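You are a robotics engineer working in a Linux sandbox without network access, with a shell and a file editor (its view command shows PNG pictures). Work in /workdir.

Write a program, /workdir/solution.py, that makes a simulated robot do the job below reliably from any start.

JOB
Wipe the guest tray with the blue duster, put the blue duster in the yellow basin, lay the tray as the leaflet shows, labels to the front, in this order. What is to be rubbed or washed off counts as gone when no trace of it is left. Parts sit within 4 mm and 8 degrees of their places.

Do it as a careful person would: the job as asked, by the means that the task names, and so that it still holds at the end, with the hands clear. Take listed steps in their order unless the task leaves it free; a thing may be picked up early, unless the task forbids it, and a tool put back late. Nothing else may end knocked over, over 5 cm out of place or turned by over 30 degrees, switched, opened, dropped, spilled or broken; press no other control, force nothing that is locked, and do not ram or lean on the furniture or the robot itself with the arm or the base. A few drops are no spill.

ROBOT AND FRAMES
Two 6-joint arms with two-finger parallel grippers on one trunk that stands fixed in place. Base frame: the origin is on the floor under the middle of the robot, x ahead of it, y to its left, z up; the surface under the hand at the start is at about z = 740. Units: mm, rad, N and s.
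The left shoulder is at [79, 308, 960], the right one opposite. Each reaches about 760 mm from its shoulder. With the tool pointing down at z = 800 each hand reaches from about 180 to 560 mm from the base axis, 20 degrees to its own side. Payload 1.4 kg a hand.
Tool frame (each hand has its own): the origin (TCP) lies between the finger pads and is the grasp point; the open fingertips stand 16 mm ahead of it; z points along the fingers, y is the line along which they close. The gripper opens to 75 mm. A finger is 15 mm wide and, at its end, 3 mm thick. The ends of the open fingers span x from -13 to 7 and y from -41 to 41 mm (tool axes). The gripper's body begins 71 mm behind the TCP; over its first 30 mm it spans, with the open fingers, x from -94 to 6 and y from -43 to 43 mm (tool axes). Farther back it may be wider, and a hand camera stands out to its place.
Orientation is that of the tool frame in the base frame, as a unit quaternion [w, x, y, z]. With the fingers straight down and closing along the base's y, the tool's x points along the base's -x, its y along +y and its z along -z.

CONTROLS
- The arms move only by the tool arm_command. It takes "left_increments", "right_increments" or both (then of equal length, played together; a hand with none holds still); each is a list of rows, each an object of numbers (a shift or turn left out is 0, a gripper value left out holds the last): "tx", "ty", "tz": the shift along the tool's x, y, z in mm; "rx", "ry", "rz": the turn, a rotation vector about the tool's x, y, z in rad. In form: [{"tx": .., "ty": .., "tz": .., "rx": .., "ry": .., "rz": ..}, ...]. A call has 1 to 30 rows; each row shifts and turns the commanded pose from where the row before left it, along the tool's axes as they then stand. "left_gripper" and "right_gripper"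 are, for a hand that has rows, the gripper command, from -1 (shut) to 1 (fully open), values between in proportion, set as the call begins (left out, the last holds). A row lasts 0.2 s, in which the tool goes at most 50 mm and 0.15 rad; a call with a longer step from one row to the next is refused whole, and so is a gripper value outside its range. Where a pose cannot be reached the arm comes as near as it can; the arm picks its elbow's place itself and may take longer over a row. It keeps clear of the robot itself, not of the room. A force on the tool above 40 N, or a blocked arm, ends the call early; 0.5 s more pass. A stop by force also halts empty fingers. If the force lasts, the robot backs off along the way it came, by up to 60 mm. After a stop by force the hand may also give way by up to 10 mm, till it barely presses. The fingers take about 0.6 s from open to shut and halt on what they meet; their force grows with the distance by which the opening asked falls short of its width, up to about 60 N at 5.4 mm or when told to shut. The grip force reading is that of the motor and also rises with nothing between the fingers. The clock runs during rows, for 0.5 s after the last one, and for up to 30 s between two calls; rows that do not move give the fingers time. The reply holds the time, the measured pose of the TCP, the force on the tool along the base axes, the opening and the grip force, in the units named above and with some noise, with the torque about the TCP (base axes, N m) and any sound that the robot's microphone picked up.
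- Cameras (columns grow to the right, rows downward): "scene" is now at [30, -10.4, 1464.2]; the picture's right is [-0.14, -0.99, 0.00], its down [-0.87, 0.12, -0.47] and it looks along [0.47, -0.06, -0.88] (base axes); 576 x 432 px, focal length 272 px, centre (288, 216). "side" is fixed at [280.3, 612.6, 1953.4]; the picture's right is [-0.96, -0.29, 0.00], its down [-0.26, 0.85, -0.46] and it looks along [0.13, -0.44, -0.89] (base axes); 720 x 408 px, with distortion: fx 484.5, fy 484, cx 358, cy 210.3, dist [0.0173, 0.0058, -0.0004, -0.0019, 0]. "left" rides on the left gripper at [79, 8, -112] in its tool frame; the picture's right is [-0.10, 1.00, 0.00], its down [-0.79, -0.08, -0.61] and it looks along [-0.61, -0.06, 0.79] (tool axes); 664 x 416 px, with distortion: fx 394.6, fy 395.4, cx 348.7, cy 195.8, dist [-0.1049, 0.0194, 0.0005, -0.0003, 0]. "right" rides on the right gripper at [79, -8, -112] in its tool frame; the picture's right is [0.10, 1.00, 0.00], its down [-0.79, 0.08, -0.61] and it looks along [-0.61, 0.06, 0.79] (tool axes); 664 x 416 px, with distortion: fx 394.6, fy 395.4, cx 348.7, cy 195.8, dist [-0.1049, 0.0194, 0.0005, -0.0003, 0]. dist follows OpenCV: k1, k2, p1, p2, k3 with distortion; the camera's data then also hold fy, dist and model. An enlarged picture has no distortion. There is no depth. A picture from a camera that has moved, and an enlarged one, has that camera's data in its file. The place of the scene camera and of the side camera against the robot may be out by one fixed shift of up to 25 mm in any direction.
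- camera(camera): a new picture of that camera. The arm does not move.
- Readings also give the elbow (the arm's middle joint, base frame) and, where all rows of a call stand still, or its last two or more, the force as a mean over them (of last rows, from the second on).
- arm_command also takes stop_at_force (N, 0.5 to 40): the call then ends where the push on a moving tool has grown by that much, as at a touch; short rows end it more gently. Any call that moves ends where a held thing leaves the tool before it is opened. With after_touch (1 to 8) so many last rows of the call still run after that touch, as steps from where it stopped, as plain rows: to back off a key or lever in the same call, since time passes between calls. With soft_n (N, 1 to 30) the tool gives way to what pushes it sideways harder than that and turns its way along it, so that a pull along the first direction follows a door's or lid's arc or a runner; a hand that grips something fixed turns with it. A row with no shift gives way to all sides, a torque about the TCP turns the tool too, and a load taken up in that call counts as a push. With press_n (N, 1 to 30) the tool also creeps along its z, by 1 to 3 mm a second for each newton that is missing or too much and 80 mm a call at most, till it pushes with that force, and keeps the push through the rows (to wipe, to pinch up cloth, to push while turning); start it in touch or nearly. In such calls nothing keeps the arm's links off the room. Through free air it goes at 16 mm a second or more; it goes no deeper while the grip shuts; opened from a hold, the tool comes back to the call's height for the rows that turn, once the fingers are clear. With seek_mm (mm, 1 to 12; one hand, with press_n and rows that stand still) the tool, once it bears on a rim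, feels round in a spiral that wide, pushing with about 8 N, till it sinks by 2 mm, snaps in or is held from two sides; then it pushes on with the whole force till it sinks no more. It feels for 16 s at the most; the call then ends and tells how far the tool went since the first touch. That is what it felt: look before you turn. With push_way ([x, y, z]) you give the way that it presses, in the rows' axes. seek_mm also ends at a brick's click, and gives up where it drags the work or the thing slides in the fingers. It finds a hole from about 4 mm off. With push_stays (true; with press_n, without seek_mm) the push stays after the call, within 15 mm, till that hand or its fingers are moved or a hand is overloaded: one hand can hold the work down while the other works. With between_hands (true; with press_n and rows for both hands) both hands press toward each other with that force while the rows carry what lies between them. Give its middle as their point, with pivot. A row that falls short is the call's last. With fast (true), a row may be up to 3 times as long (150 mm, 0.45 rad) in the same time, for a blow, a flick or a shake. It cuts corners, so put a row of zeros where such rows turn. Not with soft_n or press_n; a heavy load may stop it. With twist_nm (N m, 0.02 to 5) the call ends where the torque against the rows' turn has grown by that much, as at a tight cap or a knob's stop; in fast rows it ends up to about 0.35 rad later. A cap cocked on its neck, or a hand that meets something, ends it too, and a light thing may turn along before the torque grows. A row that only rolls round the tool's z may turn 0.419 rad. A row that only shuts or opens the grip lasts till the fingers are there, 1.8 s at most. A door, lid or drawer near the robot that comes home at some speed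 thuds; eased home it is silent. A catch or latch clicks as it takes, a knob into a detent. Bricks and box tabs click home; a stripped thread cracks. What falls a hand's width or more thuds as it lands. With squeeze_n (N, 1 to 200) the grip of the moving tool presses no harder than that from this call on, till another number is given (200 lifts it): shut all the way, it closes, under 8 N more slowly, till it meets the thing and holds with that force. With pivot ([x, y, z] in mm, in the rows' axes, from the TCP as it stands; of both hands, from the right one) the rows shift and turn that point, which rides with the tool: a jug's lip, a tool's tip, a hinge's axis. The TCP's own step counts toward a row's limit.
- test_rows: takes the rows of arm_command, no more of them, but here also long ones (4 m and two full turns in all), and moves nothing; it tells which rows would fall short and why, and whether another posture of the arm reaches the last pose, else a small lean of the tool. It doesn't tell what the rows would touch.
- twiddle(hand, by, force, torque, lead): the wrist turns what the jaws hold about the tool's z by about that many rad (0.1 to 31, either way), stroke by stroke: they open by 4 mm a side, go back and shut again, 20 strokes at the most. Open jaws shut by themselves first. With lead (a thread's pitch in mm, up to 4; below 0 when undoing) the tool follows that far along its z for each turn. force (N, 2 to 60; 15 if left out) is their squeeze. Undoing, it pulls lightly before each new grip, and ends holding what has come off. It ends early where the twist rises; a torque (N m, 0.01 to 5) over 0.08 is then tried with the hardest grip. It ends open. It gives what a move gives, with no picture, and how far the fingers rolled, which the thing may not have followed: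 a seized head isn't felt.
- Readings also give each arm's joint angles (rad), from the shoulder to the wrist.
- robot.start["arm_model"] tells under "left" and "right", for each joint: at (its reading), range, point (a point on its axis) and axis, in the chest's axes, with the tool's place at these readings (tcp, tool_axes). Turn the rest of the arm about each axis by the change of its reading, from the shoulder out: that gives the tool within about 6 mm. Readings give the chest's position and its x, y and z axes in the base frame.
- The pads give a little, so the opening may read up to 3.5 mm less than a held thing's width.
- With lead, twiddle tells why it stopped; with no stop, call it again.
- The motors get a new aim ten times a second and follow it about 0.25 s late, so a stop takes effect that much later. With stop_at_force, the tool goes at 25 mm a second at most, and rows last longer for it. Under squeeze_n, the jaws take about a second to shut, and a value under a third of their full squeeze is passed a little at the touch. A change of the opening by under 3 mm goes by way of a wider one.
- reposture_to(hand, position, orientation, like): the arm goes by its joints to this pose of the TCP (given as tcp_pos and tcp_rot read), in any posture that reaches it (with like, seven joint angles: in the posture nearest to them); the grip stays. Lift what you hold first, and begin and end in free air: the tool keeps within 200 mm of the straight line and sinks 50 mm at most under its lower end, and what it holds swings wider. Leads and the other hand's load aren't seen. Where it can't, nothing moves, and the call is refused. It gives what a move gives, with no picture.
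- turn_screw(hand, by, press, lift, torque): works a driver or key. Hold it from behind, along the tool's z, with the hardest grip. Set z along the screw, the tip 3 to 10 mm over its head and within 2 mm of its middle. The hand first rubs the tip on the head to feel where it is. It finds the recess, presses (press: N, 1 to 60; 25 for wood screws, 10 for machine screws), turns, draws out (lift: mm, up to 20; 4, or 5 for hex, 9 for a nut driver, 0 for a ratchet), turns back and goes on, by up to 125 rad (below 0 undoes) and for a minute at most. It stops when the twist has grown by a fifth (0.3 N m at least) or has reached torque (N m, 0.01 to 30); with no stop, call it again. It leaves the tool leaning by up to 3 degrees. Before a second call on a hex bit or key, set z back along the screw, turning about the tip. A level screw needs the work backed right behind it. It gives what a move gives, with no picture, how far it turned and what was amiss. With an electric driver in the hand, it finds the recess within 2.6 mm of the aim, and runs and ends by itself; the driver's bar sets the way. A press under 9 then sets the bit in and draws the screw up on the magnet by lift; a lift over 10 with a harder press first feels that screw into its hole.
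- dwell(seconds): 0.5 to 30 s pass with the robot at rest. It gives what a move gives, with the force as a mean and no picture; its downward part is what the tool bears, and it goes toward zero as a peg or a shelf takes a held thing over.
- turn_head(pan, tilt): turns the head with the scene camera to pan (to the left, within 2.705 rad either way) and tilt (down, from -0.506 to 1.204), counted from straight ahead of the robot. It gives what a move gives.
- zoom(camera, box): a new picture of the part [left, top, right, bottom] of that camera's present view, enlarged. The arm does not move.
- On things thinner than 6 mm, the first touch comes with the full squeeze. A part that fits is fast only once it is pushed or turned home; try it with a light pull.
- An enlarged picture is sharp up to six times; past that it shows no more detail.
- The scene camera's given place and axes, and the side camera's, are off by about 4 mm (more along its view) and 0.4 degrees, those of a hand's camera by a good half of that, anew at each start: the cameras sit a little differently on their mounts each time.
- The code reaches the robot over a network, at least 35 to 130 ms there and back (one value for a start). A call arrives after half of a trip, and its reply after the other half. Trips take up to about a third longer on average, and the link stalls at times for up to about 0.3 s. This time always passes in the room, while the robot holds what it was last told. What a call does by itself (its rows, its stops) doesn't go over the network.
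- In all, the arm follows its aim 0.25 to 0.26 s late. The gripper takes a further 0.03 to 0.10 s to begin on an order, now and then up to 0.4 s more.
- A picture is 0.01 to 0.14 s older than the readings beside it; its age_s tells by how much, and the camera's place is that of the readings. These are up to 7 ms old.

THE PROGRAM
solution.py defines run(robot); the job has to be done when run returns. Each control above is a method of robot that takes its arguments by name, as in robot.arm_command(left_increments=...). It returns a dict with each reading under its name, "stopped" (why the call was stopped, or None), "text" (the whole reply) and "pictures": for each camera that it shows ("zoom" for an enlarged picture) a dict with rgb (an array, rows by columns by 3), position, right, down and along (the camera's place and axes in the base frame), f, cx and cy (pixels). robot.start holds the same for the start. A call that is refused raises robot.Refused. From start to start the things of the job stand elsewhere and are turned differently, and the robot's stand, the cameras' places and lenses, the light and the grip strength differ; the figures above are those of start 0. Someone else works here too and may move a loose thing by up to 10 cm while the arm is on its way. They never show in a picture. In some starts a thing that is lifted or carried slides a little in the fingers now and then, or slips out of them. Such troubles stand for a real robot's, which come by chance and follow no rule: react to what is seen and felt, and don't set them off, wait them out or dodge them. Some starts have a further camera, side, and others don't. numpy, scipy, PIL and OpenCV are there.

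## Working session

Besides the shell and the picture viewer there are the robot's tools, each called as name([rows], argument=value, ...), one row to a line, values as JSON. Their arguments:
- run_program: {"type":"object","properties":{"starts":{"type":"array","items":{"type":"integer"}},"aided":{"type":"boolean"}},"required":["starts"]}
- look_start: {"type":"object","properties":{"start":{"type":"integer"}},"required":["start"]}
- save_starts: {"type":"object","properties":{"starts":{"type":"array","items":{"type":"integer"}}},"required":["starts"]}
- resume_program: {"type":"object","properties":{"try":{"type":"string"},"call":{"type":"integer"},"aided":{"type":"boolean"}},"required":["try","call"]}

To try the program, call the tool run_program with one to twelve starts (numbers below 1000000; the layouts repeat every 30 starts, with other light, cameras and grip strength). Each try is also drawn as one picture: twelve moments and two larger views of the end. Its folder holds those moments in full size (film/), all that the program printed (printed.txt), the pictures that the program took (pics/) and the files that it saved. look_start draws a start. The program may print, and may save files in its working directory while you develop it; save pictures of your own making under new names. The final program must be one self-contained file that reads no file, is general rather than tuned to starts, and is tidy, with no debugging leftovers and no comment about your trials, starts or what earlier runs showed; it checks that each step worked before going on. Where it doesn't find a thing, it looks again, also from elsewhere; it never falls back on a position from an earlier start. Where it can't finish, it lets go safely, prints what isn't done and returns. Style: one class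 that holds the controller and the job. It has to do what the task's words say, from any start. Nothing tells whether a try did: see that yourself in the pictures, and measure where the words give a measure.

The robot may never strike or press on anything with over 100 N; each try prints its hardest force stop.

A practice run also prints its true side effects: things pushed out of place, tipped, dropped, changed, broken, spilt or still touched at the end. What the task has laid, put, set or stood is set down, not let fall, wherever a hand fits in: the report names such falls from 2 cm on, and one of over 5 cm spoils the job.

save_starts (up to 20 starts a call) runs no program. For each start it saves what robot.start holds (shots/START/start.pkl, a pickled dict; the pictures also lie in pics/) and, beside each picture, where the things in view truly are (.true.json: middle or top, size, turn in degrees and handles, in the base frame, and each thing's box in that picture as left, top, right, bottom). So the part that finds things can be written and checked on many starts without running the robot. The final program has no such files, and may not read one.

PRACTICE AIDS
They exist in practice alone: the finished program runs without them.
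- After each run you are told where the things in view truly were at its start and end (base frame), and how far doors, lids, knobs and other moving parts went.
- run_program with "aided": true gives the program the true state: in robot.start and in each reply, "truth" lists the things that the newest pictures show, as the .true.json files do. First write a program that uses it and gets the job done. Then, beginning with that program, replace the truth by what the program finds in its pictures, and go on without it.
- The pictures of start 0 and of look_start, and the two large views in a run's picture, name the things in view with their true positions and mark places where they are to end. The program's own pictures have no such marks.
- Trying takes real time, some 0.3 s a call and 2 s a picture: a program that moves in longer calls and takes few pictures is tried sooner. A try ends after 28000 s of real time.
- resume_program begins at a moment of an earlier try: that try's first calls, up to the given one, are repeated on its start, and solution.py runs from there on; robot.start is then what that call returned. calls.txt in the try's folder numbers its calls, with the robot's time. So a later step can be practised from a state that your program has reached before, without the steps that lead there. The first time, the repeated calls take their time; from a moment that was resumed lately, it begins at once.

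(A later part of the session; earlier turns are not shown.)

```bash
cd /workdir && cat dev/geom.py dev/shapes.py dev/arm.py dev/track.py
```

```text
import time
from types import SimpleNamespace as Record

import cv2
import numpy as np
from scipy.ndimage import gaussian_filter1d, maximum_filter1d
from scipy.spatial import ConvexHull
from scipy.spatial.transform import Rotation

TABLE = 740.0
UP = np.array([0.0, 0.0, 1.0])


# ---------------------------------------------------------------- poses

def rot(vector):
    return cv2.Rodrigues(np.array(vector, float))[0]


def rotvec(R):
    return Rotation.from_matrix(R).as_rotvec()


def about(axis, angle):
    """Rotations about one coordinate axis, for an angle or an array of angles."""
    K = np.cross(np.eye(3), np.eye(3)[axis])
    angle = np.asarray(angle, float)[..., None, None]
    return np.eye(3) + np.sin(angle) * K + (1 - np.cos(angle)) * (K @ K)


def rx(angle):
    return about(0, angle)


def ry(angle):
    return about(1, angle)


def rz(angle):
    return about(2, angle)


def pose(R=np.eye(3), p=(0, 0, 0)):
    T = np.zeros(np.broadcast_shapes(np.shape(R)[:-2], np.shape(p)[:-1]) + (4, 4))
    T[..., :3, :3], T[..., :3, 3], T[..., 3, 3] = R, p, 1
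    return T


def flat(x, y, z, yaw=0.0):
    return pose(rz(yaw), (x, y, z))


def inv(T):
    R = np.swapaxes(T[..., :3, :3], -1, -2)
    return pose(R, -(R @ T[..., :3, 3:])[..., 0])


def squared(T):
    """The pose without the rounding errors that long chains of products leave in its axes."""
    return pose(Rotation.from_matrix(T[:3, :3]).as_matrix(), T[:3, 3])


def apply(T, points):
    """The points moved by a pose, or by each pose of an array."""
    points = np.asarray(points, float)
    origin = T[..., :3, 3] if T.ndim == 2 or points.ndim == 1 else T[..., None, :3, 3]
    return points @ np.swapaxes(T[..., :3, :3], -1, -2) + origin


def shifted(T, shift):
    return pose(T[..., :3, :3], T[..., :3, 3] + shift)


def twist(step, pivot):
    """The motion that turns by step[3:] about the pivot and shifts by step[:3]."""
    R = rot(step[3:])
    return pose(R, pivot - R @ pivot + step[:3])


def between(A, B):
    """Shift and rotation vector that lead from pose A to pose B, in base axes."""
    return np.r_[B[:3, 3] - A[:3, 3], rotvec(B[:3, :3] @ A[:3, :3].T)]


def heading(T):
    return np.arctan2(T[1, 0], T[0, 0])


def wrap(angle, period=2 * np.pi):
    return (angle + period / 2) % period - period / 2


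def unit(v):
    return v / np.maximum(np.linalg.norm(v, axis=-1, keepdims=True), 1e-9)


def dot(a, b):
    return (a * b).sum(-1)


def spread(*deviations):
    return np.diag(np.array(deviations, float) ** 2)


# ---------------------------------------------------------------- shapes
# A shape stands on z = 0 with its front towards -y. Its edges are rows of point, tangent, the two
# adjoining normals and rounding radius. Screens hide what is behind them; solids are kept clear of.

def outline(length, width, corner, step=4.0):
    """Points and outward normals round a rectangle with rounded corners (or a circle)."""
    points, normals = [], []
    half = np.array([length / 2 - corner, width / 2 - corner, 0])
    for k, signs in enumerate(([1, 1, 0], [-1, 1, 0], [-1, -1, 0], [1, -1, 0])):
        centre, after = half * signs, half * [-signs[1], signs[0], 0]
        count = int(np.ceil(corner * np.pi / 2 / step))
        for angle in (k + (np.arange(count) + 0.5) / max(count, 1)) * np.pi / 2:
            normals.append(rz(angle)[:, 0])
            points.append(centre + corner * normals[-1])
        count = int(np.linalg.norm(after - centre) / step)
        for share in (np.arange(count) + 0.5) / max(count, 1):
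            normals.append(rz((k + 1) * np.pi / 2)[:, 0])
            points.append(centre + (after - centre) * share + corner * normals[-1])
    return np.array(points), np.array(normals)


def brim(length, width, corner, z, facing=1, rounding=0.0, inward=False, x=0.0, step=4.0):
    """The edge between a wall and a level face that looks up (1) or down (-1)."""
    points, normals = outline(length, width, corner, step)
    normals = -normals if inward else normals
    level = np.tile(UP * facing, (len(points), 1))
    points = points + [x, 0, z] - rounding * (normals + level)
    return np.c_[points, np.cross(UP, normals), normals, level, np.full(len(points), rounding)]


def ring(diameter, z, **options):
    return brim(diameter, diameter, diameter / 2, z, **options)


def posts(length, width, low, high, rounding=0.0):
    """The four upright edges of a block."""
    return np.array([[sx * (length / 2 - rounding), sy * (width / 2 - rounding), z, *UP,
                      sx, 0, 0, 0, sy, 0, rounding]
                     for sx in (-1, 1) for sy in (-1, 1) for z in np.arange(low + 2, high - 1, 4.0)])


def block(length, width, height, rounding=0.0):
    return [brim(length, width, rounding, height, 1, rounding),
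            brim(length, width, rounding, 0, -1, rounding),
            posts(length, width, rounding, height - rounding, rounding)]


def lathe(profile):
    """Points on the wall of a turned body, whose outline depends on where it is seen from."""
    rows = []
    for (z0, r0), (z1, r1) in zip(profile, profile[1:]):
        count = int(np.hypot(z1 - z0, r1 - r0) / 4)
        for share in (np.arange(count) + 0.5) / max(count, 1):
            rows.append([z0 + (z1 - z0) * share, r0 + (r1 - r0) * share, (r1 - r0) / (z1 - z0)])
    return np.array(rows).reshape(-1, 3)


def convex(points):
    points = np.array(points, float)
    middle = points.mean(0)
    return Record(points=points, planes=np.unique(ConvexHull(points).equations.round(5), axis=0),
                  middle=middle, radius=np.linalg.norm(points - middle, axis=1).max())


def box(x, y, z):
    return convex([[a, b, c] for a in x for b in y for c in z])


def slab(length, width, height):
    return box((-length / 2, length / 2), (-width / 2, width / 2), (0, height))


def turned(profile):
    angles = np.arange(20) * np.pi / 10
    return convex([[r * np.cos(a), r * np.sin(a), z] for z, r in profile for a in angles])


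def solid(length, width, corner, low, high, wall=0.0, frame=np.eye(4)):
    """An upright prism with rounded corners; with a wall thickness, only its wall."""
    return Record(length=length, width=width, corner=corner, low=low, high=high, wall=wall, frame=frame)


def distance(points, body, T):
    """How far points lie outside a solid of a thing at T."""
    local = apply(inv(T @ body.frame), points)
    x = np.abs(local[..., 0]) - body.length / 2 + body.corner
    y = np.abs(local[..., 1]) - body.width / 2 + body.corner
    side = np.hypot(np.maximum(x, 0), np.maximum(y, 0)) + np.minimum(np.maximum(x, y), 0) - body.corner
    if body.wall:
        side = np.maximum(side, -side - body.wall)
    level = np.maximum(local[..., 2] - body.high, body.low - local[..., 2])
    return np.hypot(np.maximum(side, 0), np.maximum(level, 0)) + np.minimum(np.maximum(side, level), 0)


def surface(body):
    """Rows of point and normal, spread over the outside of a solid."""
    height = body.high - body.low
    step = np.sqrt(body.length * body.width + (body.length + body.width) * height) / 7
    rim, normals = outline(body.length, body.width, body.corner, step)
    rows = [np.c_[rim + z * UP, normals]
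            for z in np.linspace(body.low + 1, body.high - 1, int(height / step) + 2)]
    for share in (0.3, 0.65, 0.9):
        face = share * rim[::1 if share > 0.5 else 3]
        rows += [np.c_[face + z * UP, np.tile(facing * UP, (len(face), 1))]
                 for z, facing in ((body.low, -1), (body.high, 1))]
    rows = np.vstack(rows)
    return np.c_[apply(body.frame, rows[:, :3]), rows[:, 3:] @ body.frame[:3, :3].T]


# ---------------------------------------------------------------- the arms
# Joints, from the shoulder out: swing, lift, elbow, wrist pitch, wrist roll, spin. The elbow is
# kept bent, since a nearly straight arm follows its commands poorly.

SIDES = {"left": 1.0, "right": -1.0}
JOINT_AXES = (2, 1, 1, 1, 0, 2)
LINKS = np.array([[20, 0, 0], [0, 0, 264], [-60, 0, 245], [0, 0, 74], [0, 0, 0], [44, 0, 166.3]])
JOINT_LOW = np.array([-2.55, -1.53, 0.58, -1.536, -1.53, -2.059])
JOINT_HIGH = np.array([2.55, 2.05, 3.05, 1.536, 1.53, 2.059])
FRICTION = np.array([4.5, 15.5, 6.5, 7.5, 9.3, 6.3]) / 1000
SAG = np.array([0.0, -1.3, -2.6, 0.0, 0.0, 0.0]) / 1000
SCATTER = np.array([1.8, 3.5, 4.5, 3.5, 2.2, 2.6]) / 1000
BACKLASH = np.array([2.4, 0.9, 0.4, 0.8, 1.5, 1.0]) / 1000
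FULL_OPENING = 75.0


def chain(side, q):
    """Points on the joints' axes, the axes and the tool's pose, for one or many sets of angles."""
    R, p = np.eye(3), np.array([60, 300 * side, 960]) + np.zeros(q.shape[:-1] + (3,))
    points, axes = [], []
    for k, (axis, link) in enumerate(zip(JOINT_AXES, LINKS)):
        R = R @ about(axis, q[..., k])
        points.append(p)
        axes.append(R[..., axis])
        p = p + R @ link
    return np.stack(points, -2), np.stack(axes, -2), pose(R, p)


def tool_pose(side, q):
    return chain(side, q)[2]


def bending(q):
    """How far the joints give under the arm's weight, beyond what their readings show."""
    upper, fore, wrist = np.moveaxis(np.cumsum(q[..., 1:4], -1), -1, 0)
    loads = np.stack([np.sin(upper), np.sin(fore - 0.24), np.sin(wrist), np.sin(q[..., 4]) * np.cos(wrist)], -1)
    return loads @ np.array([[0, 6.4, 0, 0, 0, 0], [0, 3.9, 2.4, 0, 0, 0], [0, 1.4, 0.9, 12.2, 0, 0],
                             [0, 0, 0, 0, 11.1, 0]]) / 1000


def joint_rates(side, q, point):
    """How a point that rides on the tool shifts and turns with each joint."""
    points, axes, _ = chain(side, q)
    return np.c_[np.cross(axes, point - points), axes].T


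def solve_joints(side, T, least_elbow=None):
    """Joint angles for one or many tool poses; not a number where the arm is too short.

    Given a least angle for the elbow, the arm falls short of a pose rather than stretch beyond it.
    """
    wrist = T[..., :3, 3] - T[..., :3, :3] @ LINKS[5] - [60, 300 * side, 960]
    swing = np.arctan2(wrist[..., 1], wrist[..., 0])
    M = rz(-swing) @ T[..., :3, :3]
    pitch = np.arctan2(M[..., 0, 2], M[..., 2, 2]) % (2 * np.pi)
    out = np.hypot(wrist[..., 0], wrist[..., 1]) - LINKS[0, 0] - LINKS[3, 2] * np.sin(pitch)
    up = wrist[..., 2] - LINKS[3, 2] * np.cos(pitch)
    upper, fore = np.linalg.norm(LINKS[1:3], axis=1)
    cosine = (out ** 2 + up ** 2 - upper ** 2 - fore ** 2) / (2 * upper * fore)
    crook = np.arctan2(-LINKS[2, 0], LINKS[2, 2])
    if least_elbow is not None:
        cosine = np.minimum(cosine, np.cos(least_elbow - crook))
    bend = np.arccos(np.where(np.abs(cosine) < 1, cosine, np.nan))
    lift = np.arctan2(out, up) - np.arctan2(fore * np.sin(bend), upper + fore * cosine)
    elbow = bend + crook
    return np.stack([swing, lift, elbow, pitch - lift - elbow, -np.arcsin(M[..., 1, 2].clip(-1, 1)),
                     np.arctan2(M[..., 1, 0], M[..., 1, 1])], -1)


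def joint_room(q):
    """How far the angles stay from the nearest limit."""
    return np.nan_to_num(np.minimum(q - JOINT_LOW, JOINT_HIGH - q).min(-1), nan=-1.0)


def read_joints(reply, name):
    """The joint angles of a reply, refined by the tool's place, which is given more finely."""
    side, raw = SIDES[name], reply[name + "_joint angles"]
    q = np.array([-side * raw[0], raw[1], raw[3], raw[4], side * (np.pi / 2 - raw[5]), -side * raw[6]])
    place = tool_pose(side, q)[:3, 3]
    rates = joint_rates(side, q, place)[:3]
    return q + rates.T @ np.linalg.solve(rates @ rates.T + 300 ** 2 * np.eye(3),
                                         reply[name + "_tcp_pos"] - place)


def robot_joints(side, q):
    """The angles as the robot counts them."""
    return np.array([-side * q[0], q[1], 0, q[2], q[3], np.pi / 2 - side * q[4], -side * q[5]])


def row_between(A, B):
    step = inv(A) @ B
    return np.r_[step[:3, 3], rotvec(step[:3, :3])]


def joint_line(start, end, count):
    return start + (end - start) * np.linspace(0, 1, count + 1)[1:, None]


def tool_line(A, B, step, turn):
    """Poses that lead straight from A to B, at most a step and a turn apart."""
    move = between(A, B)
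    count = int(max(np.linalg.norm(move[:3]) / step, np.linalg.norm(move[3:]) / turn)) + 1
    return np.array([twist(move * k / count, A[:3, 3]) @ A for k in range(1, count + 1)])


def least_joints(rates, miss):
    """The joint steps that best make up for a miss, given that each joint that moves adds scatter."""
    best, lowest_cost = np.zeros(6), np.inf
    for code in range(1, 64):
        used = (code >> np.arange(6)) % 2 == 1
        step = np.zeros(6)
        step[used] = np.linalg.lstsq(rates[:, used], miss, rcond=None)[0]
        cost = ((rates @ step - miss) ** 2).sum() + ((rates * SCATTER)[:, used] ** 2).sum()
        if cost < lowest_cost and np.abs(step[used]).min() > 0.0016:
            best, lowest_cost = step, cost
    return best


def finger_section(z):
    """Back edge and thickness of a finger at this height along the tool."""
    levels = (-70, -50, -40, -30, -15, 0, 16)
    return (np.interp(z, levels, (-97, -86, -62, -50, -35, -22, -6)),
            np.interp(z, levels, (28, 28, 25, 18, 10, 6, 3)))


def hand_spheres():
    """Spheres that fill the hand: x, y, z, radius, and which way each moves as the fingers open."""
    rows = []
    for z in (14.5, 9, 3, -4, -12, -21, -31, -42, -56):
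        back, thickness = finger_section(z)
        radius = thickness / 2
        count = int((7 - back - thickness) / max(thickness, 6)) + 2
        for x in np.linspace(back + radius, 7 - radius, count):
            rows += [[x, side * radius, z, radius, side] for side in (-1, 1)]
    rows += [[x, y, -84, 15, 0] for x in np.linspace(-84, -6, 5) for y in (-30, -10, 10, 30)]
    rows += [[-44, 0, z, radius, 0] for z, radius in ((-115, 36), (-145, 38), (-172, 45))]
    rows += [[x, 0, -113, 9, 0] for x in (10, 27, 44, 61)]
    rows += [[79.5 + x, y, -113.5 + z, 8.5, 0] for y in (-13, 0, 13) for x, z in ((1, 6), (6, -1), (-1, -6), (-6, 1))]
    return np.array(rows)


HAND_SPHERES = hand_spheres()


def hand_points(opening):
    """Middles of the hand's spheres in the tool frame, for one or many openings."""
    sideways = np.asarray(opening, float)[..., None] / 2 * HAND_SPHERES[:, 4]
    return HAND_SPHERES[:, :3] + sideways[..., None] * [0, 1, 0]


def arm_spheres(side, q, tool, opening):
    """Middles and radii of spheres that fill the hand, the wrist and the forearm."""
    points = chain(side, q)[0]
    shares = np.array([[0.0], [0.25], [0.5], [0.75]])
    fore = points[..., 3:4, :] + shares * (points[..., 2:3, :] - points[..., 3:4, :])
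    return (np.concatenate([apply(tool, hand_points(opening)), points[..., 4:5, :], fore], -2),
            np.r_[HAND_SPHERES[:, 3], [45] * 5])


def hand_shape(opening):
    """The hand as something that hides things from a camera."""
    def section(z, side):
        back, thickness = finger_section(z)
        return [[x, side * (opening / 2 + y), z] for x in (7, back) for y in (0, thickness)]

    fingers = [convex(section(low, side) + section(high, side))
               for side in (-1, 1) for low, high in ((16, -15), (-15, -40), (-40, -70))]
    return Record(halo=3.0, screens=fingers + [box((-97, 8), (-45, 45), (-100, -68)),
                                               box((-84, -4), (-40, 40), (-215, -100))])


def arm_shape(side, q):
    """The links of an arm and its camera as something that hides things from the head."""
    points, _, T = chain(side, q)
    cube = box((-1, 1), (-1, 1), (-1, 1)).points
    links = [(points[1], points[2], 42), (points[2], points[3], 45), (points[3], points[4], 42),
             (apply(T, [0, 0, -113]), apply(T, [80, 0, -113]), 22)]
    return Record(halo=12.0, screens=[convex(np.r_[a + r * cube, b + r * cube]) for a, b, r in links])


# ---------------------------------------------------------------- where a hand truly is
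# An arm's errors are learnt from its camera by a Kalman filter. They are: lasting offsets of the
# joints, offsets that fade as the arm moves on, the camera's seat, and the robot's stand.

LASTING, FADING, SEAT, STAND_ERROR = (slice(k, k + 6) for k in (0, 6, 12, 18))
FADING_SPREAD = np.array([2.0, 3.0, 3.0, 3.0, 3.0, 3.0]) / 1000
FIRST_ERRORS = np.r_[0, 0.004, [0] * 10, 0.8, 0, -1.1, 0, 0, 0, 3.5, 0, 3.3, 0, -0.0166, 0]
FIRST_DOUBT = spread(0.008, 0.007, 0.009, 0.033, 0.028, 0.035, *FADING_SPREAD, 2, 2, 3, *[0.004] * 3,
                     9, 7, 2.5, 0.003, 0.005, 0.005)
TABLE_MIDDLE = np.array([400.0, 0.0, TABLE])


def make_arm(name, start):
    side, q = SIDES[name], read_joints(start, name)
    read = tool_pose(side, q)
    return Record(name=name, side=side, q=q, command=read, in_step=False, sag=SAG.copy(),
                  play=np.zeros(6), errors=FIRST_ERRORS.copy(), doubt=FIRST_DOUBT.copy(),
                  mount=inv(read) @ given_pose(start["pictures"][name]),
                  opening=FULL_OPENING, gap=FULL_OPENING, held=None, grip=None, parked=False, calibrated=False)


def note_joints(arm, q):
    keep = np.ones(24)
    keep[FADING] = np.exp(-np.linalg.norm(q - arm.q) / 1.5)
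    arm.errors = arm.errors * keep
    arm.doubt = arm.doubt * np.outer(keep, keep) + FIRST_DOUBT * (1 - keep ** 2)
    arm.play = np.clip(arm.play - (q - arm.q), -BACKLASH, BACKLASH)
    arm.q = q


def true_joints(arm, q=None):
    """The angles that the joints truly have at these readings, or at the present ones."""
    q = arm.q if q is None else q
    return q + arm.errors[LASTING] + arm.errors[FADING] + arm.play + bending(q)


def true_tool(arm, q=None):
    return twist(arm.errors[STAND_ERROR], TABLE_MIDDLE) @ tool_pose(arm.side, true_joints(arm, q))


def readings_for(arm, T, least_elbow=None):
    """The joint readings at which the tool truly has this pose, or each of these."""
    angles = solve_joints(arm.side, inv(twist(arm.errors[STAND_ERROR], TABLE_MIDDLE)) @ T, least_elbow)
    q = 2 * angles - true_joints(arm, angles)
    return q + angles - true_joints(arm, q)


def camera_seat(arm):
    return twist(arm.errors[SEAT], arm.mount[:3, 3]) @ arm.mount


def carry_over(lever):
    """Turns a shift and turn about one point into those about a point that lies a lever away."""
    return np.block([[np.eye(3), np.cross(np.eye(3), lever).T], [np.zeros((3, 3)), np.eye(3)]])


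def camera_rates(arm, pivot):
    """How the camera shifts and turns, about the pivot, with each of the arm's errors."""
    tool = true_tool(arm)
    joints = joint_rates(arm.side, true_joints(arm), pivot)
    seat = carry_over(pivot - apply(tool, arm.mount[:3, 3])) @ np.kron(np.eye(2), tool[:3, :3])
    return np.hstack([joints, joints, seat, carry_over(pivot - TABLE_MIDDLE)])


def learn(arm, rates, prior, step, information):
    """Takes in a measurement that has moved its prior by a step and adds this information."""
    gain = arm.doubt @ rates.T @ np.linalg.inv(prior)
    arm.errors = arm.errors + gain @ step
    arm.doubt = arm.doubt - gain @ (prior - np.linalg.inv(np.linalg.inv(prior) + information)) @ gain.T


def locate_camera(arm, view, landmarks):
    """Fits the hand's picture to the things around, learns from it, and tells how well they agree.

    Where they do not, the fit is tried again with more doubt about what has been learnt.
    """
    view.T = true_tool(arm) @ camera_seat(arm)
    pivot = view.T[:3, 3] + 220 * view.T[:3, 2]
    rates, least, results = camera_rates(arm, pivot), 0.42, []
    for doubt in (arm.doubt, arm.doubt + 0.25 * FIRST_DOUBT):
        prior = rates @ doubt @ rates.T + spread(0.4, 0.4, 0.4, 0.002, 0.002, 0.002)
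        result = fit(view, landmarks, view.screens, pivot, 2 * prior, loose=True)
        result.placed = result.support > least and result.count > 30
        if result.placed:
            arm.doubt = doubt
            learn(arm, rates, prior, -result.step, result.information)
            view.T = inv(result.motion) @ view.T
            return result
        results.append(result)
        if result.count < 120:
            break
        least = max(result.support + 0.2, 0.55)
    return results[0]
```

```bash
cd /workdir && cat dev/vision.py dev/cloth.py
```

```text
# ---------------------------------------------------------------- pictures

def make_view(picture, T):
    """A picture with its camera's pose; its blinds are the parts of the robot that hide things in it."""
    rgb = picture["rgb"].astype(np.float32)
    return Record(rgb=rgb, smooth=cv2.GaussianBlur(rgb, (0, 0), 0.7), T=T, f=picture["f"], blinds=[PLATE],
                  centre=np.array([picture["cx"], picture["cy"]]) - 0.5)


def given_pose(picture):
    return squared(pose(np.c_[picture["right"], picture["down"], picture["along"]], picture["position"]))


def project(view, points):
    local = (points - view.T[:3, 3]) @ view.T[:3, :3]
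    depth = np.maximum(local[..., 2], 1.0)
    return view.centre + view.f * local[..., :2] / depth[..., None], depth


def on_level(view, pixels, z):
    """Where the rays through these pixels meet the level z."""
    pixels = np.asarray(pixels, float)
    rays = np.concatenate([(pixels - view.centre) / view.f, np.ones_like(pixels[..., :1])], -1)
    rays = rays @ view.T[:3, :3].T
    return view.T[:3, 3] + rays * ((z - view.T[2, 3]) / rays[..., 2:])


def in_frame(view, pixels, margin=2):
    size = np.array(view.rgb.shape[1::-1])
    return ((pixels > margin) & (pixels < size - 1 - margin)).all(-1)


def sample(image, pixels):
    """Interpolated image values at a two-dimensional array of pixel positions."""
    pixels = pixels.astype(np.float32)
    return np.concatenate([cv2.remap(image, pixels[k:k + 30000], None, cv2.INTER_LINEAR,
                                     borderMode=cv2.BORDER_REPLICATE)
                           for k in range(0, len(pixels), 30000)])


def hidden(eye, points, screen, T, margin):
    """Which points lie behind or in the convex screen (grown by the margin) that stands at T."""
    middle, rays = apply(T, screen.middle) - eye, points - eye
    near = middle @ middle - (rays @ middle) ** 2 / dot(rays, rays) < (screen.radius + 2 * abs(margin)) ** 2
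    if near.any():
        start = screen.planes[:, :3] @ apply(inv(T), eye) + screen.planes[:, 3] - margin
        rate = rays[near] @ T[:3, :3] @ screen.planes[:, :3].T
        cross = -start / np.where(np.abs(rate) < 1e-9, 1e-9, rate)
        enter = np.where(rate < 0, cross, 0).max(1)
        near[near] = enter < np.minimum(np.where(rate >= 0, cross, 1).min(1), 1)
    return near


def contour(shape, T, eye):
    """Points and tangents of the edges that a shape at T shows to an eye."""
    eye = apply(inv(T), eye)
    edges = shape.edges
    points, tangents, first, second = (edges[:, k:k + 3] for k in (0, 3, 6, 9))
    sight = unit(eye - points)
    a, b = dot(first, sight) > 0, dot(second, sight) > 0
    middle = unit(first + second)
    across = unit(np.cross(tangents, sight))
    across *= np.sign(dot(across, middle))[:, None]
    points = points + edges[:, 12:] * np.where((a & b)[:, None], middle, across)
    shown = (a | b) & ~(a & b & (edges[:, 12] > 1.6))
    points, tangents = [points[shown]], [tangents[shown]]
    z, radius, slope = shape.wall.T
    cosine = (radius + slope * (eye[2] - z)) / max(np.hypot(*eye[:2]), 1e-6)
    z, radius, slope, cosine = (v[np.abs(cosine) < 0.98] for v in (z, radius, slope, cosine))
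    for side in (-1, 1):
        angle = np.arctan2(eye[1], eye[0]) + side * np.arccos(cosine)
        c, s = np.cos(angle), np.sin(angle)
        points.append(np.c_[radius * c, radius * s, z])
        tangents.append(unit(np.c_[slope * c, slope * s, np.ones_like(z)]))
    points, tangents = np.vstack(points), np.vstack(tangents)
    for screen in shape.screens:
        shown = ~hidden(eye, points, screen, np.eye(4), -0.6)
        points, tangents = points[shown], tangents[shown]
    return apply(T, points), tangents @ T[:3, :3].T


def unobstructed(eye, points, owners, things):
    """Which points no thing hides; owners holds for each point the id of the thing it lies on."""
    shown = np.ones(len(points), bool)
    for thing in things:
        for screen in thing.shape.screens:
            shown &= (owners == id(thing)) | ~hidden(eye, points, screen, thing.T, thing.shape.halo)
    return shown


def visible_edges(view, things, screens):
    """The edges that the picture should show, each with the number of its thing."""
    eye = view.T[:3, 3]
    found = [contour(thing.shape, thing.T, eye) for thing in things]
    points, tangents = (np.vstack([f[k] for f in found]) for k in (0, 1))
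    numbers = np.repeat(np.arange(len(things)), [len(f[0]) for f in found])
    pixels, depth = project(view, points)
    along = project(view, points + tangents)[0] - pixels
    keep = in_frame(view, pixels) & (depth > 30) & (np.linalg.norm(along, axis=1) * depth > 0.2 * view.f)
    if keep.any():
        keep[keep] = unobstructed(eye, points[keep], np.array([id(thing) for thing in things])[numbers[keep]], screens)
    return Record(points=points[keep], pixels=pixels[keep], depth=depth[keep], numbers=numbers[keep],
                  normals=unit(along[keep])[:, ::-1] * [1, -1])


def edge_profiles(view, edges, reach):
    """How strongly the colour steps across each edge, at offsets from -reach to reach pixels."""
    offsets = np.arange(-reach - 1, reach + 2)[None, :, None]
    line = edges.pixels[:, None] + offsets * edges.normals[:, None]
    along = edges.normals[:, None, ::-1] * [1, -1]
    before, centre, after = (sample(view.smooth, line + k * along) for k in (-1.5, 0, 1.5))
    colour = (before + centre + after) / 3
    level = cv2.blur(colour.mean(-1), (5, 1))[:, 1:-1] + 20

    def size(step):
        grey = step.mean(-1, keepdims=True)
        return np.sqrt(grey[..., 0] ** 2 + 1.5 * ((step - grey) ** 2).sum(-1)) / level

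    across, lengthwise = size(colour[:, 2:] - colour[:, :-2]), size((after - before)[:, 1:-1])
    return np.maximum(across - 0.5 * lengthwise, 0) * in_frame(view, line[:, 1:-1], 1)


def edge_peaks(profiles):
    """Saturated strength of each local maximum of the profiles, and its refined offset."""
    before, here, after = profiles[:, :-2], profiles[:, 1:-1], profiles[:, 2:]
    peak = (here >= before) & (here > after)
    shift = 0.5 * (before - after) / np.minimum(before - 2 * here + after, -1e-6)
    offset = np.arange(here.shape[1]) - here.shape[1] // 2 + np.where(peak, shift, 0)
    rival = maximum_filter1d(here, 9, axis=1)
    return peak * here ** 2 / (here ** 2 + 0.05 ** 2) * np.sqrt(here / (rival + 1e-6)), offset


def edge_rates(view, edges, pivot):
    """Pixels that each edge moves across itself for a shift of, and a turn about, the pivot."""
    R = view.T[:3, :3]
    ray = (edges.pixels - view.centre) / view.f
    slope = np.c_[edges.normals, -dot(edges.normals, ray)] * (view.f / edges.depth)[:, None] @ R.T
    return np.c_[slope, np.cross(edges.points - pivot, slope)]


def reach_of(rates):
    """Pixels by which most edges move for a step as large as expected."""
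    return np.percentile(np.linalg.norm(rates, axis=1), 80) if len(rates) > 12 else 0.0


def search_step(strength, rates, rng):
    """The step, in units of its prior spread, that puts the most edges on colour steps."""
    size, middle = rates.shape[1], strength.shape[1] // 2
    if reach_of(rates) < 1.5:
        return np.zeros(size)
    rows = rng.permutation(len(rates))[:65 * size]
    strength, rates = strength[rows], rates[rows]
    extent = np.sqrt((rates ** 2).sum(1).mean())
    stiffness = rates.T @ rates / len(rates)
    steps = np.vstack([np.zeros(size), 1.2 * rng.standard_normal((40 * size ** 2, size))])
    for blur in np.geomspace(max(extent / 3, 1.5), 0.9, size + 1):
        blurred = strength.copy()
        for d in range(-int(3 * blur), int(3 * blur) + 1):
            blurred = np.maximum(blurred, np.roll(strength, d, 1) * np.exp(-0.5 * (d / blur) ** 2))
        blurred -= 0.7 * blurred.mean(1, keepdims=True)
        columns = np.clip(np.rint(steps @ rates.T).astype(int) + middle, 0, 2 * middle)
        scores = blurred[np.arange(len(rows)), columns].mean(1) - 0.024 * (steps ** 2).mean(1)
        best = steps[np.argsort(-scores)[:size ** 2]]
        jitter = np.linalg.cholesky(np.linalg.inv(stiffness / (0.4 * blur) ** 2 + 4 * np.eye(size)))
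        steps = np.vstack([best, np.repeat(best, 25, 0) + rng.standard_normal((25 * len(best), size)) @ jitter.T])
    return best[0]


def refine_step(strength, offset, rates, noise, width, gone, step):
    """Improves a step, which adds to one gone before, by the colour steps next to the edges."""
    rows = np.arange(len(rates))
    for _ in range(5):
        match = strength / (1 + ((offset - (rates @ step)[:, None]) / width) ** 2) ** 2
        column = match.argmax(1)
        weight = match[rows, column] / noise / 3
        certainty = rates.T @ (rates * weight[:, None]) + np.eye(len(step))
        step = np.linalg.solve(certainty, rates.T @ (weight * offset[rows, column]) - gone)
    return step, certainty


def level_spread(thing, shift):
    """The spread of sliding and turning for a thing whose ends may be off by a shift."""
    round_one = thing.shape.turns == ROUND and abs(thing.T[2, 2]) > 0.9
    return np.array([shift, shift, 1e-4 if round_one else shift / max(0.7 * thing.shape.radius, 40)])


def fit(view, things, screens, pivot, prior, loose=False):
    """Moves the things as one body until their edges lie on the picture's.

    The prior is the covariance of a shift of, and a turn about, the pivot. If they are loose, each
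    may also slide and turn by itself as far as its doubt allows. The result holds the common step
    and what the picture tells of it (information), the share of the edges that was found (support),
    and for each thing its own pose, doubt, support and count of edges.
    """
    rng = np.random.default_rng(0)
    root = np.linalg.cholesky(prior)
    moved = [Record(shape=thing.shape, T=thing.T) for thing in things]
    others = [s for s in screens if not any(s is thing for thing in things)]
    spreads = np.array([level_spread(thing, thing.doubt) for thing in things if loose]).reshape(-1, 3)
    gone = np.zeros(6 + spreads.size)
    result = Record(step=np.zeros(6), information=np.zeros((6, 6)), support=0.0, count=0, motion=np.eye(4),
                    each=[Record(T=thing.T, doubt=np.inf, support=0.0, count=0) for thing in things])
    for stage, scale, width in (("all", 1.0, 2.5), ("all", 0.25, 2.5), ("each", 1.0, 1.5), ("each", 0.0, 1.0)):
        edges = visible_edges(view, moved, moved + others)
        if len(edges.points) < 12:
            break
        rates = np.zeros((len(edges.points), len(gone)))
        rates[:, :6] = edge_rates(view, edges, pivot + result.step[:3]) @ root
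        groups = [(edges.numbers >= 0, slice(0, 6))] if stage == "all" else []
        for k in np.unique(edges.numbers) if loose and stage == "each" else ():
            groups.append((edges.numbers == k, slice(6 + 3 * k, 9 + 3 * k)))
            rates[groups[-1]] = edge_rates(view, edges, middle_of(moved[k]))[groups[-1][0]][:, [0, 1, 5]] * spreads[k]
        extent = scale * max((reach_of(rates[group]) for group in groups), default=0.0)
        strength, offset = edge_peaks(edge_profiles(view, edges, int(min(3 * extent, 120)) + 7))
        step = np.zeros(len(gone))
        for rows, columns in groups:
            step[columns] = scale * search_step(strength[rows], scale * rates[rows, columns], rng)
        noise = 0.5 ** 2 + (0.3 * view.f / edges.depth) ** 2
        step, certainty = refine_step(strength, offset, rates, noise, width, gone, step)
        gone += step
        found = (strength * np.exp(-(offset - (rates @ step)[:, None]) ** 2 / (4 * noise[:, None]))).max(1)
        left = np.linalg.inv(certainty)
        result.step, result.support, result.count = root @ gone[:6], found.mean(), len(found)
        result.information = np.linalg.inv(root @ left[:6, :6] @ root.T) - np.linalg.inv(prior)
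        result.motion = twist(result.step, pivot)
        for k, (thing, copy, own) in enumerate(zip(things, moved, result.each)):
            if loose:
                x, y, turn = gone[6 + 3 * k:9 + 3 * k] * spreads[k]
                own.T = twist(np.array([x, y, 0, 0, 0, turn]), middle_of(thing)) @ thing.T
                own.doubt = thing.doubt * np.sqrt(np.diag(left)[6 + 3 * k:8 + 3 * k].max())
            copy.T = result.motion @ own.T
            own.count = np.count_nonzero(edges.numbers == k)
            own.support = found[edges.numbers == k].sum() / max(own.count, 1)
    return result




# ---------------------------------------------------------------- the duster and the dirt

FLOOR_HALF = np.array([169.0, 121.0])
RUB_HALF = FLOOR_HALF - 42
RUB_LEVEL, RUB_PRESS = 27.5, 11.0


def deep_blue(colours):
    red, green, blue = np.moveaxis(np.log(colours + 6), -1, 0)
    return (blue - green > 0.5) & (blue - red > 0.55)


def duster_share(view, duster):
    """How much of what the picture shows of the duster's supposed middle is deep blue."""
    points = apply(duster.T, level_grid(((-30, 31), (-30, 31)), 6, 12).reshape(-1, 3))
    pixels = project(view, points)[0]
    shown = in_frame(view, pixels) & unobstructed(view.T[:3, 3], points, np.full(len(points), id(duster)), view.screens)
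    return (deep_blue(sample(view.smooth, pixels[None])[0]) & shown).sum() / max(shown.sum(), 1)


def find_duster(view, known):
    """The pose of the largest deep blue patch that has about the duster's size, or nothing."""
    mask = cv2.morphologyEx(np.uint8(deep_blue(view.smooth)), cv2.MORPH_OPEN, np.ones((5, 5)))
    found = []
    for border in cv2.findContours(mask, cv2.RETR_EXTERNAL, cv2.CHAIN_APPROX_NONE)[0]:
        points = on_level(view, border[:, 0], TABLE + 14)[:, :2].astype(np.float32)
        moments = cv2.moments(points)
        if 2500 < moments["m00"] < 45000:
            middle = np.array([moments["m10"], moments["m01"], TABLE * moments["m00"]]) / moments["m00"]
            yaw = wrap(np.radians(cv2.minAreaRect(points)[2]), np.pi / 2)
            found.append((moments["m00"], flat(*middle[:2], support_level(middle, known), yaw)))
    return max(found, key=lambda entry: entry[0])[1] if found else None


def find_marks(view, tray, known):
    """Places on the tray's floor, in its own axes, that are darker than all around, and by how much."""
    grid = level_grid(np.c_[-FLOOR_HALF, FLOOR_HALF], 0.7, TRAY.floor)
    points = apply(tray.T, grid.reshape(-1, 3)).reshape(grid.shape)
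    light = cv2.GaussianBlur(np.log(sample(view.rgb, project(view, points)[0]).mean(-1) + 5), (0, 0), 1.3)
    depth = cv2.morphologyEx(light, cv2.MORPH_BLACKHAT, np.ones((15, 15)))
    depth -= cv2.medianBlur(cv2.blur(depth, (15, 15)), 5) / 2
    peaks = (depth == cv2.dilate(depth, np.ones((9, 9)))) & (np.abs(grid[..., :2]) < FLOOR_HALF - 16).all(-1)
    peaks &= depth > np.clip(8 * np.median(np.abs(depth)), 0.02, 0.05)
    shown = unobstructed(view.T[:3, 3], points[peaks], np.zeros(peaks.sum()), known)
    return np.c_[grid[peaks][:, :2], depth[peaks]][shown]


def patch_around(middle, half, rounds):
    """A rectangle to rub over, kept so far from the rim that the duster does not push the tray."""
    half = np.minimum(half, RUB_HALF)
    middle = np.clip(middle, half - RUB_HALF, RUB_HALF - half)
    return Record(low=middle - half, high=middle + half, rounds=rounds)


def patches_for(marks):
    """Patches that cover these marks, with the more rounds the darker the mark."""
    patches = []
    for x, y, depth in marks[np.argsort(-marks[:, 2])]:
        if not any(np.abs(np.clip([x, y], -RUB_HALF, RUB_HALF) - (patch.low + patch.high) / 2).max() < 24
                   for patch in patches):
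            patches.append(patch_around(np.array([x, y]), np.array([22.0, 22.0]), 3 + int(12 * depth)))
    return patches


def strokes(patch):
    """The corners of a path that runs to and fro over a patch both ways, and round its edge."""
    (x0, y0), (x1, y1) = patch.low, patch.high
    xs, ys = (np.linspace(a, b, int((b - a) / 32) + 2) for a, b in ((x0, x1), (y0, y1)))
    along = [(x, y) for k, y in enumerate(ys) for x in (x0, x1)[::(-1) ** k]]
    across = [(x, y) for k, x in enumerate(xs) for y in (y1, y0)[::(-1) ** k]]
    return np.array((along + across + [(x1, y0), (x0, y0)]) * patch.rounds)
```

```bash
cd /workdir && cat dev/detect.py
```

```text
# ---------------------------------------------------------------- finding things

SEARCH_AREA = ((130, 900), (-750, 900))


def level_grid(area, step, z):
    (x0, x1), (y0, y1) = area
    x, y = np.meshgrid(np.arange(x0, x1, step), np.arange(y0, y1, step), indexing="ij")
    return np.stack([x, y, np.full(x.shape, z)], -1)


def table_colour(view, screens=()):
    """The commonest colour in the middle of the table, where nothing stands on it or hides it."""
    places = level_grid(((230, 740), (-520, 680)), 8, TABLE).reshape(-1, 3)
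    pixels = project(view, places)[0]
    shown = in_frame(view, pixels) & unobstructed(view.T[:3, 3], places, np.zeros(len(places)), screens)
    for thing in screens:
        if thing.shape is TRAY or thing.shape is BASIN:
            shown &= distance(places, thing.shape.solids[1], thing.T) > 20
    colours = sample(view.smooth, pixels[None, shown if shown.sum() > 50 else slice(None)])[0]
    typical = np.median(colours, 0)
    for reach in (0.3, 0.2, 0.15):
        misses = np.abs(np.log((colours + 4) / (typical + 4))).max(1)
        typical = np.median(colours[misses <= max(reach, misses.min())], 0)
    return typical


def colour_maps(view, screens=()):
    """For each known colour, how likely each pixel has it; the maps are half the picture's size."""
    logs = np.log((cv2.pyrDown(view.rgb) + 4) / (table_colour(view, screens) + 4)).astype(np.float32)
    red, blue, light = logs[..., 0] - logs[..., 1], logs[..., 2] - logs[..., 1], logs[..., 1]
    maps = {}
    for name, (r, b, level, level_spread) in COLOURS.items():
        size, angle = float(np.hypot(r, b)), np.arctan2(b, r)
        c, s = float(np.cos(angle)), float(np.sin(angle))
        along, across = 0.018 + 0.2 * size, 0.018 + 0.07 * size
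        miss = (((c * red + s * blue - size) / along) ** 2 + ((c * blue - s * red) / across) ** 2
                + ((light - level) / level_spread) ** 2)
        maps[name] = (1 + miss / 8) ** -5.5 / (along * across * level_spread)
    total = sum(maps.values()) + 0.5
    return {name: likelihood / total for name, likelihood in maps.items()}


def silhouette(view, thing, scale=1.0):
    pixels = project(view, apply(thing.T, thing.shape.skin[:, :3]))[0]
    return cv2.convexHull(np.rint(pixels * scale).astype(np.int32))


def unclaimed(view, maps, sought, things):
    """The map of a thing's colour, made undecided where others stand and on areas too large for it."""
    likelihood = maps[sought.colour]
    size = int(1.1 * sought.shape.radius * view.f / (view.T[2, 3] - TABLE))
    taken = np.uint8(cv2.morphologyEx(cv2.blur(likelihood, (5, 5)), cv2.MORPH_OPEN, np.ones((size, size))) > 0.3)
    covered = np.zeros_like(taken)
    for thing in things:
        if thing.shape is not TRAY:
            alike = sought.colour in (thing.colour, "white", "slate")
            cv2.fillConvexPoly(taken if alike else covered, silhouette(view, thing, 0.5), 1)
    likelihood = np.maximum(likelihood, covered * np.float32(0.3))
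    return np.where(cv2.dilate(taken, np.ones((3, 3))), np.float32(0.3), likelihood)


def probe(view, image, places, offsets):
    """The values of a half-size map at each offset from each place."""
    a, b = (np.float32(v @ view.T[:3, :3]) for v in (places - view.T[:3, 3], offsets))
    scale = np.float32(view.f / 2) / (a[:, 2:] + b[:, 2])
    columns, rows = ((a[:, k, None] + b[:, k]) * scale + np.float32(view.centre[k] / 2) for k in (0, 1))
    return np.concatenate([cv2.remap(image, columns[k:k + 30000], rows[k:k + 30000], cv2.INTER_LINEAR)
                           for k in range(0, len(places), 30000)])


def colour_scores(view, likelihood, shape, rest, places, yaws):
    """For places and turns: how much more of its colour a shape would cover than lie beside it."""
    skin = shape.skin[shape.tinted & (shape.skin[:, 3:] @ rest[2, :3] > -0.5)]
    skin = skin[np.linspace(0, len(skin) - 1, min(len(skin), 71)).astype(int)]
    footprint = apply(rest, shape.skin[:, :3])
    outward = rz(np.arange(16) * np.pi / 8 + 0.13)[:, :, 0]
    beside = (footprint[(footprint @ outward.T).argmax(0)] + 9 * outward) * [1, 1, 0]
    beside = np.r_[beside, (beside + np.roll(beside, 1, 0)) / 2]
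    outward = np.r_[outward, unit(outward + np.roll(outward, 1, 0))]
    beside, outward = np.r_[beside, beside + footprint[:, 2].max() * UP], np.r_[outward, -outward] + 0.1 * UP
    sight = np.float32(unit(view.T[:3, 3] - places))

    def mean(points, normals):
        facing = np.clip(sight @ np.float32(normals.T), -0.04, 0.25) + np.float32(0.041)
        return dot(probe(view, likelihood, places, points), facing) / facing.sum(1)

    return np.array([mean(apply(T @ rest, skin[:, :3]), skin[:, 3:] @ (T @ rest)[:3, :3].T)
                     - 0.7 * mean(apply(T, beside), apply(T, outward)) for T in pose(rz(yaws))]).T


def best_poses(scores, places, yaws, apart, period, count, least):
    """The highest scoring level poses that differ from each other."""
    found = []
    while len(found) < count and scores.max() > least:
        i, j = np.unravel_index(scores.argmax(), scores.shape)
        found.append(flat(*places[i], yaws[j]))
        close = np.linalg.norm(places - places[i], axis=1) < apart
        scores[np.ix_(close, np.abs(wrap(yaws - yaws[j], period)) < 0.45)] = least
    return found


def propose(view, likelihood, shape, rest, area, count):
    """The most promising poses of a shape that lies in this way."""
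    step = np.clip(shape.radius / 20, 3.5, 10)
    places = level_grid(area, step, TABLE).reshape(-1, 3)
    size = int((0.7 if shape is BASIN else 0.3) * shape.radius * view.f / (view.T[2, 3] - TABLE)) + 1
    near = cv2.dilate(cv2.blur(likelihood, (5, 5)), np.ones((size, size)))
    places = places[probe(view, near, places, apply(rest, shape.middle[None]))[:, 0] > 0.5]
    if not len(places):
        return []
    turns = shape.turns if abs(rest[2, 2]) > 0.9 else ONE_WAY
    yaws = np.zeros(1) if turns == ROUND else np.arange(0, 2 * np.pi / turns - 0.01, np.pi / 24)
    rough = colour_scores(view, likelihood, shape, rest, places, yaws[::6]).max(1)
    places = places[np.argsort(-rough)[:700]]
    scores = colour_scores(view, likelihood, shape, rest, places, yaws)
    return [T @ rest for T in best_poses(scores, places, yaws, 3.5 * step, 2 * np.pi / turns, count, 0.2)]


def fit_level(view, thing, screens, shift):
    """Fits a thing that may only have slid and turned on what it stands on."""
    x, y, turn = level_spread(thing, shift)
    return fit(view, [thing], screens, middle_of(thing), spread(x, y, 0.01, 1e-4, 1e-4, turn))


def outweighs(result, rival, shape, margin):
    """Whether a fit has clearly more edges found than its rival, beyond those that chance would give."""
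    gain = sum(sign * each.count * (each.support - 0.5 * shape.crisp) for sign, each in ((1, result), (-1, rival)))
    return gain > margin * max(result.count, rival.count)


def share_shown(view, thing, result):
    return result.count / len(contour(thing.shape, thing.T, view.T[:3, 3])[0])


def refit(view, thing, screens, shift):
    """A level fit. A holder with a row of like holes is also tried further along its length."""
    best = fit_level(view, thing, screens, shift)
    others = [screen for screen in screens if screen is not thing]
    doubtful = ((thing.shape is STAND or thing.shape is RACK) and best.support < 0.85
                and share_shown(view, thing, best) > 0.35)
    for slide in (-60, -45, -30, -15, 15, 30, 45, 60) if doubtful else ():
        trial = Record(shape=thing.shape, T=thing.T @ flat(slide, 0, 0))
        result = fit_level(view, trial, others, 4.0)
        if outweighs(result, best, thing.shape, 0.03):
            best, result.motion = result, result.motion @ trial.T @ inv(thing.T)
    return best


def overlap(a, b):
    """Whether two things would stand in one another."""
    if np.linalg.norm(middle_of(a) - middle_of(b)) > a.shape.radius + b.shape.radius:
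        return False
    for p, q in ((a, b), (b, a)):
        points = apply(p.T, np.r_[p.shape.skin[:, :3], (p.shape.skin[:, :3] + p.shape.middle) / 2])
        if any(distance(points, body, q.T).min() < -3 for body in q.shape.solids):
            return True
    return np.linalg.norm(middle_of(a) - middle_of(b)) < 8


def support_level(place, known):
    """The height of the table, or of the floor of the tray or the basin, at this place."""
    for thing in known:
        if thing.shape is TRAY or thing.shape is BASIN:
            body = thing.shape.solids[0]
            if (np.abs(apply(inv(thing.T), place)[:2]) < [body.length / 2, body.width / 2]).all():
                return thing.T[2, 3] + thing.shape.floor
    return TABLE


def candidates(view, maps, thing, known, rests, area, count):
    """Poses that a thing may have, each with a measure of how well the picture bears it out."""
    likelihood = unclaimed(view, maps, thing, known)
    found = []
    for rest in rests:
        for T in propose(view, likelihood, thing.shape, rest, area, count):
            trial = Record(shape=thing.shape, colour=thing.colour, T=T)
            trial.T[2, 3] += support_level(middle_of(trial), known) - TABLE
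            result = fit_level(view, trial, known + view.blinds, 4 + thing.shape.radius / 60)
            trial.T = result.motion @ trial.T
            turn = trial.T @ inv(rest)
            tint = colour_scores(view, likelihood, thing.shape, rest, turn[None, :3, 3],
                                 np.array([heading(turn)]))[0, 0]
            shown = share_shown(view, trial, result)
            trial.merit = result.support / thing.shape.crisp * min(0.65 + 0.5 * tint, 1) * min(0.4 + shown, 1)
            found.append(trial)
    return found


def find(view, maps, missing, known, tumbled=False, area=SEARCH_AREA):
    """Gives those of the missing things that the picture shows their poses; the clearest go first."""
    missing, known = list(missing), list(known)
    for least, count in ((0.9, 3), (0.8, 5), (0.65, 7)):
        found = []
        for kind in {(id(thing.shape), thing.colour): thing for thing in missing}.values():
            alike = sum(thing.shape is kind.shape and thing.colour == kind.colour for thing in missing)
            rests = kind.shape.rests if tumbled else kind.shape.rests[:1]
            found += candidates(view, maps, kind, known, rests, area, count * alike)
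        for trial in sorted(found, key=lambda trial: -trial.merit):
            takers = [thing for thing in missing if thing.shape is trial.shape and thing.colour == trial.colour]
            if (takers and trial.merit > least and not any(overlap(trial, other) for other in known)
                    and sum(np.linalg.norm(place - middle_of(trial)) < 15 for place in takers[0].missed_at) < 2):
                takers[0].T, takers[0].doubt = trial.T, 2.5
                missing = [thing for thing in missing if thing is not takers[0]]
                known.append(takers[0])


def find_tray(view, maps, tray):
    """Finds the tray and corrects the camera's height and lean, so that it lies on the table."""
    mask = cv2.morphologyEx(cv2.medianBlur(maps["tray"], 3), cv2.MORPH_CLOSE, np.ones((13, 13)))
    mask = np.dstack([100 + 100 * cv2.pyrUp(mask)] * 3)
    masked = Record(rgb=mask, smooth=mask, T=view.T, f=view.f, centre=view.centre)
    eye, trials = view.T[:3, 3], []
    for T in propose(view, maps["tray"], TRAY, np.eye(4), SEARCH_AREA, 2):
        points, outward = TRAY.edges[:, :3], TRAY.edges[:, 6:9]
        averted = (dot(outward, points) > 0) & (dot(outward, unit(apply(inv(T), eye) - points)) < 0.1)
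        rim = Record(edges=TRAY.edges[averted], wall=TRAY.wall, screens=[])
        depth = np.outer(*[np.r_[unit(T[:3, 3] - eye), 0, 0, 0]] * 2)
        trial = Record(T=T)
        for picture, trial.shape, prior in (
                (masked, rim, spread(10, 10, 5, 0.001, 0.001, 0.06) + 25 ** 2 * depth),
                (masked, rim, spread(4, 4, 3, 0.004, 0.004, 0.01) + 12 ** 2 * depth),
                (view, TRAY, spread(1, 1, 1, 0.007, 0.007, 0.003) + 5 ** 2 * depth)):
            result = fit(picture, [trial], [PLATE], trial.T[:3, 3], prior)
            trial.T, trial.support = result.motion @ trial.T, result.support
        trials.append(trial)
    best = max(trials, key=lambda trial: trial.support, default=None)
    if best and best.support > 0.7 * TRAY.crisp:
        lean = twist(np.r_[0, 0, 0, np.cross(best.T[:3, 2], UP)], eye)
        level = lean @ best.T
        view.T = shifted(lean @ view.T, (TABLE - level[2, 3]) * UP)
        away = level[:2, 1] @ level[:2, 3] > 0
        tray.T = flat(*level[:2, 3], TABLE, heading(level) + (0 if away else np.pi))


def find_leaflet(view, leaflet):
    """Finds the leaflet by its margin, which is brighter than what lies around it."""
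    light = np.log(cv2.pyrDown(view.smooth).min(-1) + 10)
    points, outward = LEAFLET.edges[::2, :3], LEAFLET.edges[::2, 6:9]

    def contrast(places, R, chosen):
        inner, outer = (probe(view, light, places, (points + d * outward)[chosen] @ R.T) for d in (-4, 5))
        return np.tanh((inner - outer) / 0.15).mean(1)

    places = level_grid(SEARCH_AREA, 4, TABLE).reshape(-1, 3)
    rough = contrast(places, rz(-np.pi / 2), np.abs(points[:, 0]) < 45)
    places = places[np.argsort(-rough)[:2500]]
    yaws = np.arange(-0.5, 0.5, 0.02) - np.pi / 2
    scores = np.array([contrast(places, R, slice(None)) for R in rz(yaws)]).T
    for T in best_poses(scores, places, yaws, 20, 2 * np.pi, 3, 0.3):
        trial = Record(shape=LEAFLET, T=T)
        result = fit_level(view, trial, [PLATE], 4.0)
        if result.support > 0.6 * LEAFLET.crisp:
            leaflet.T = result.motion @ T
            return
```

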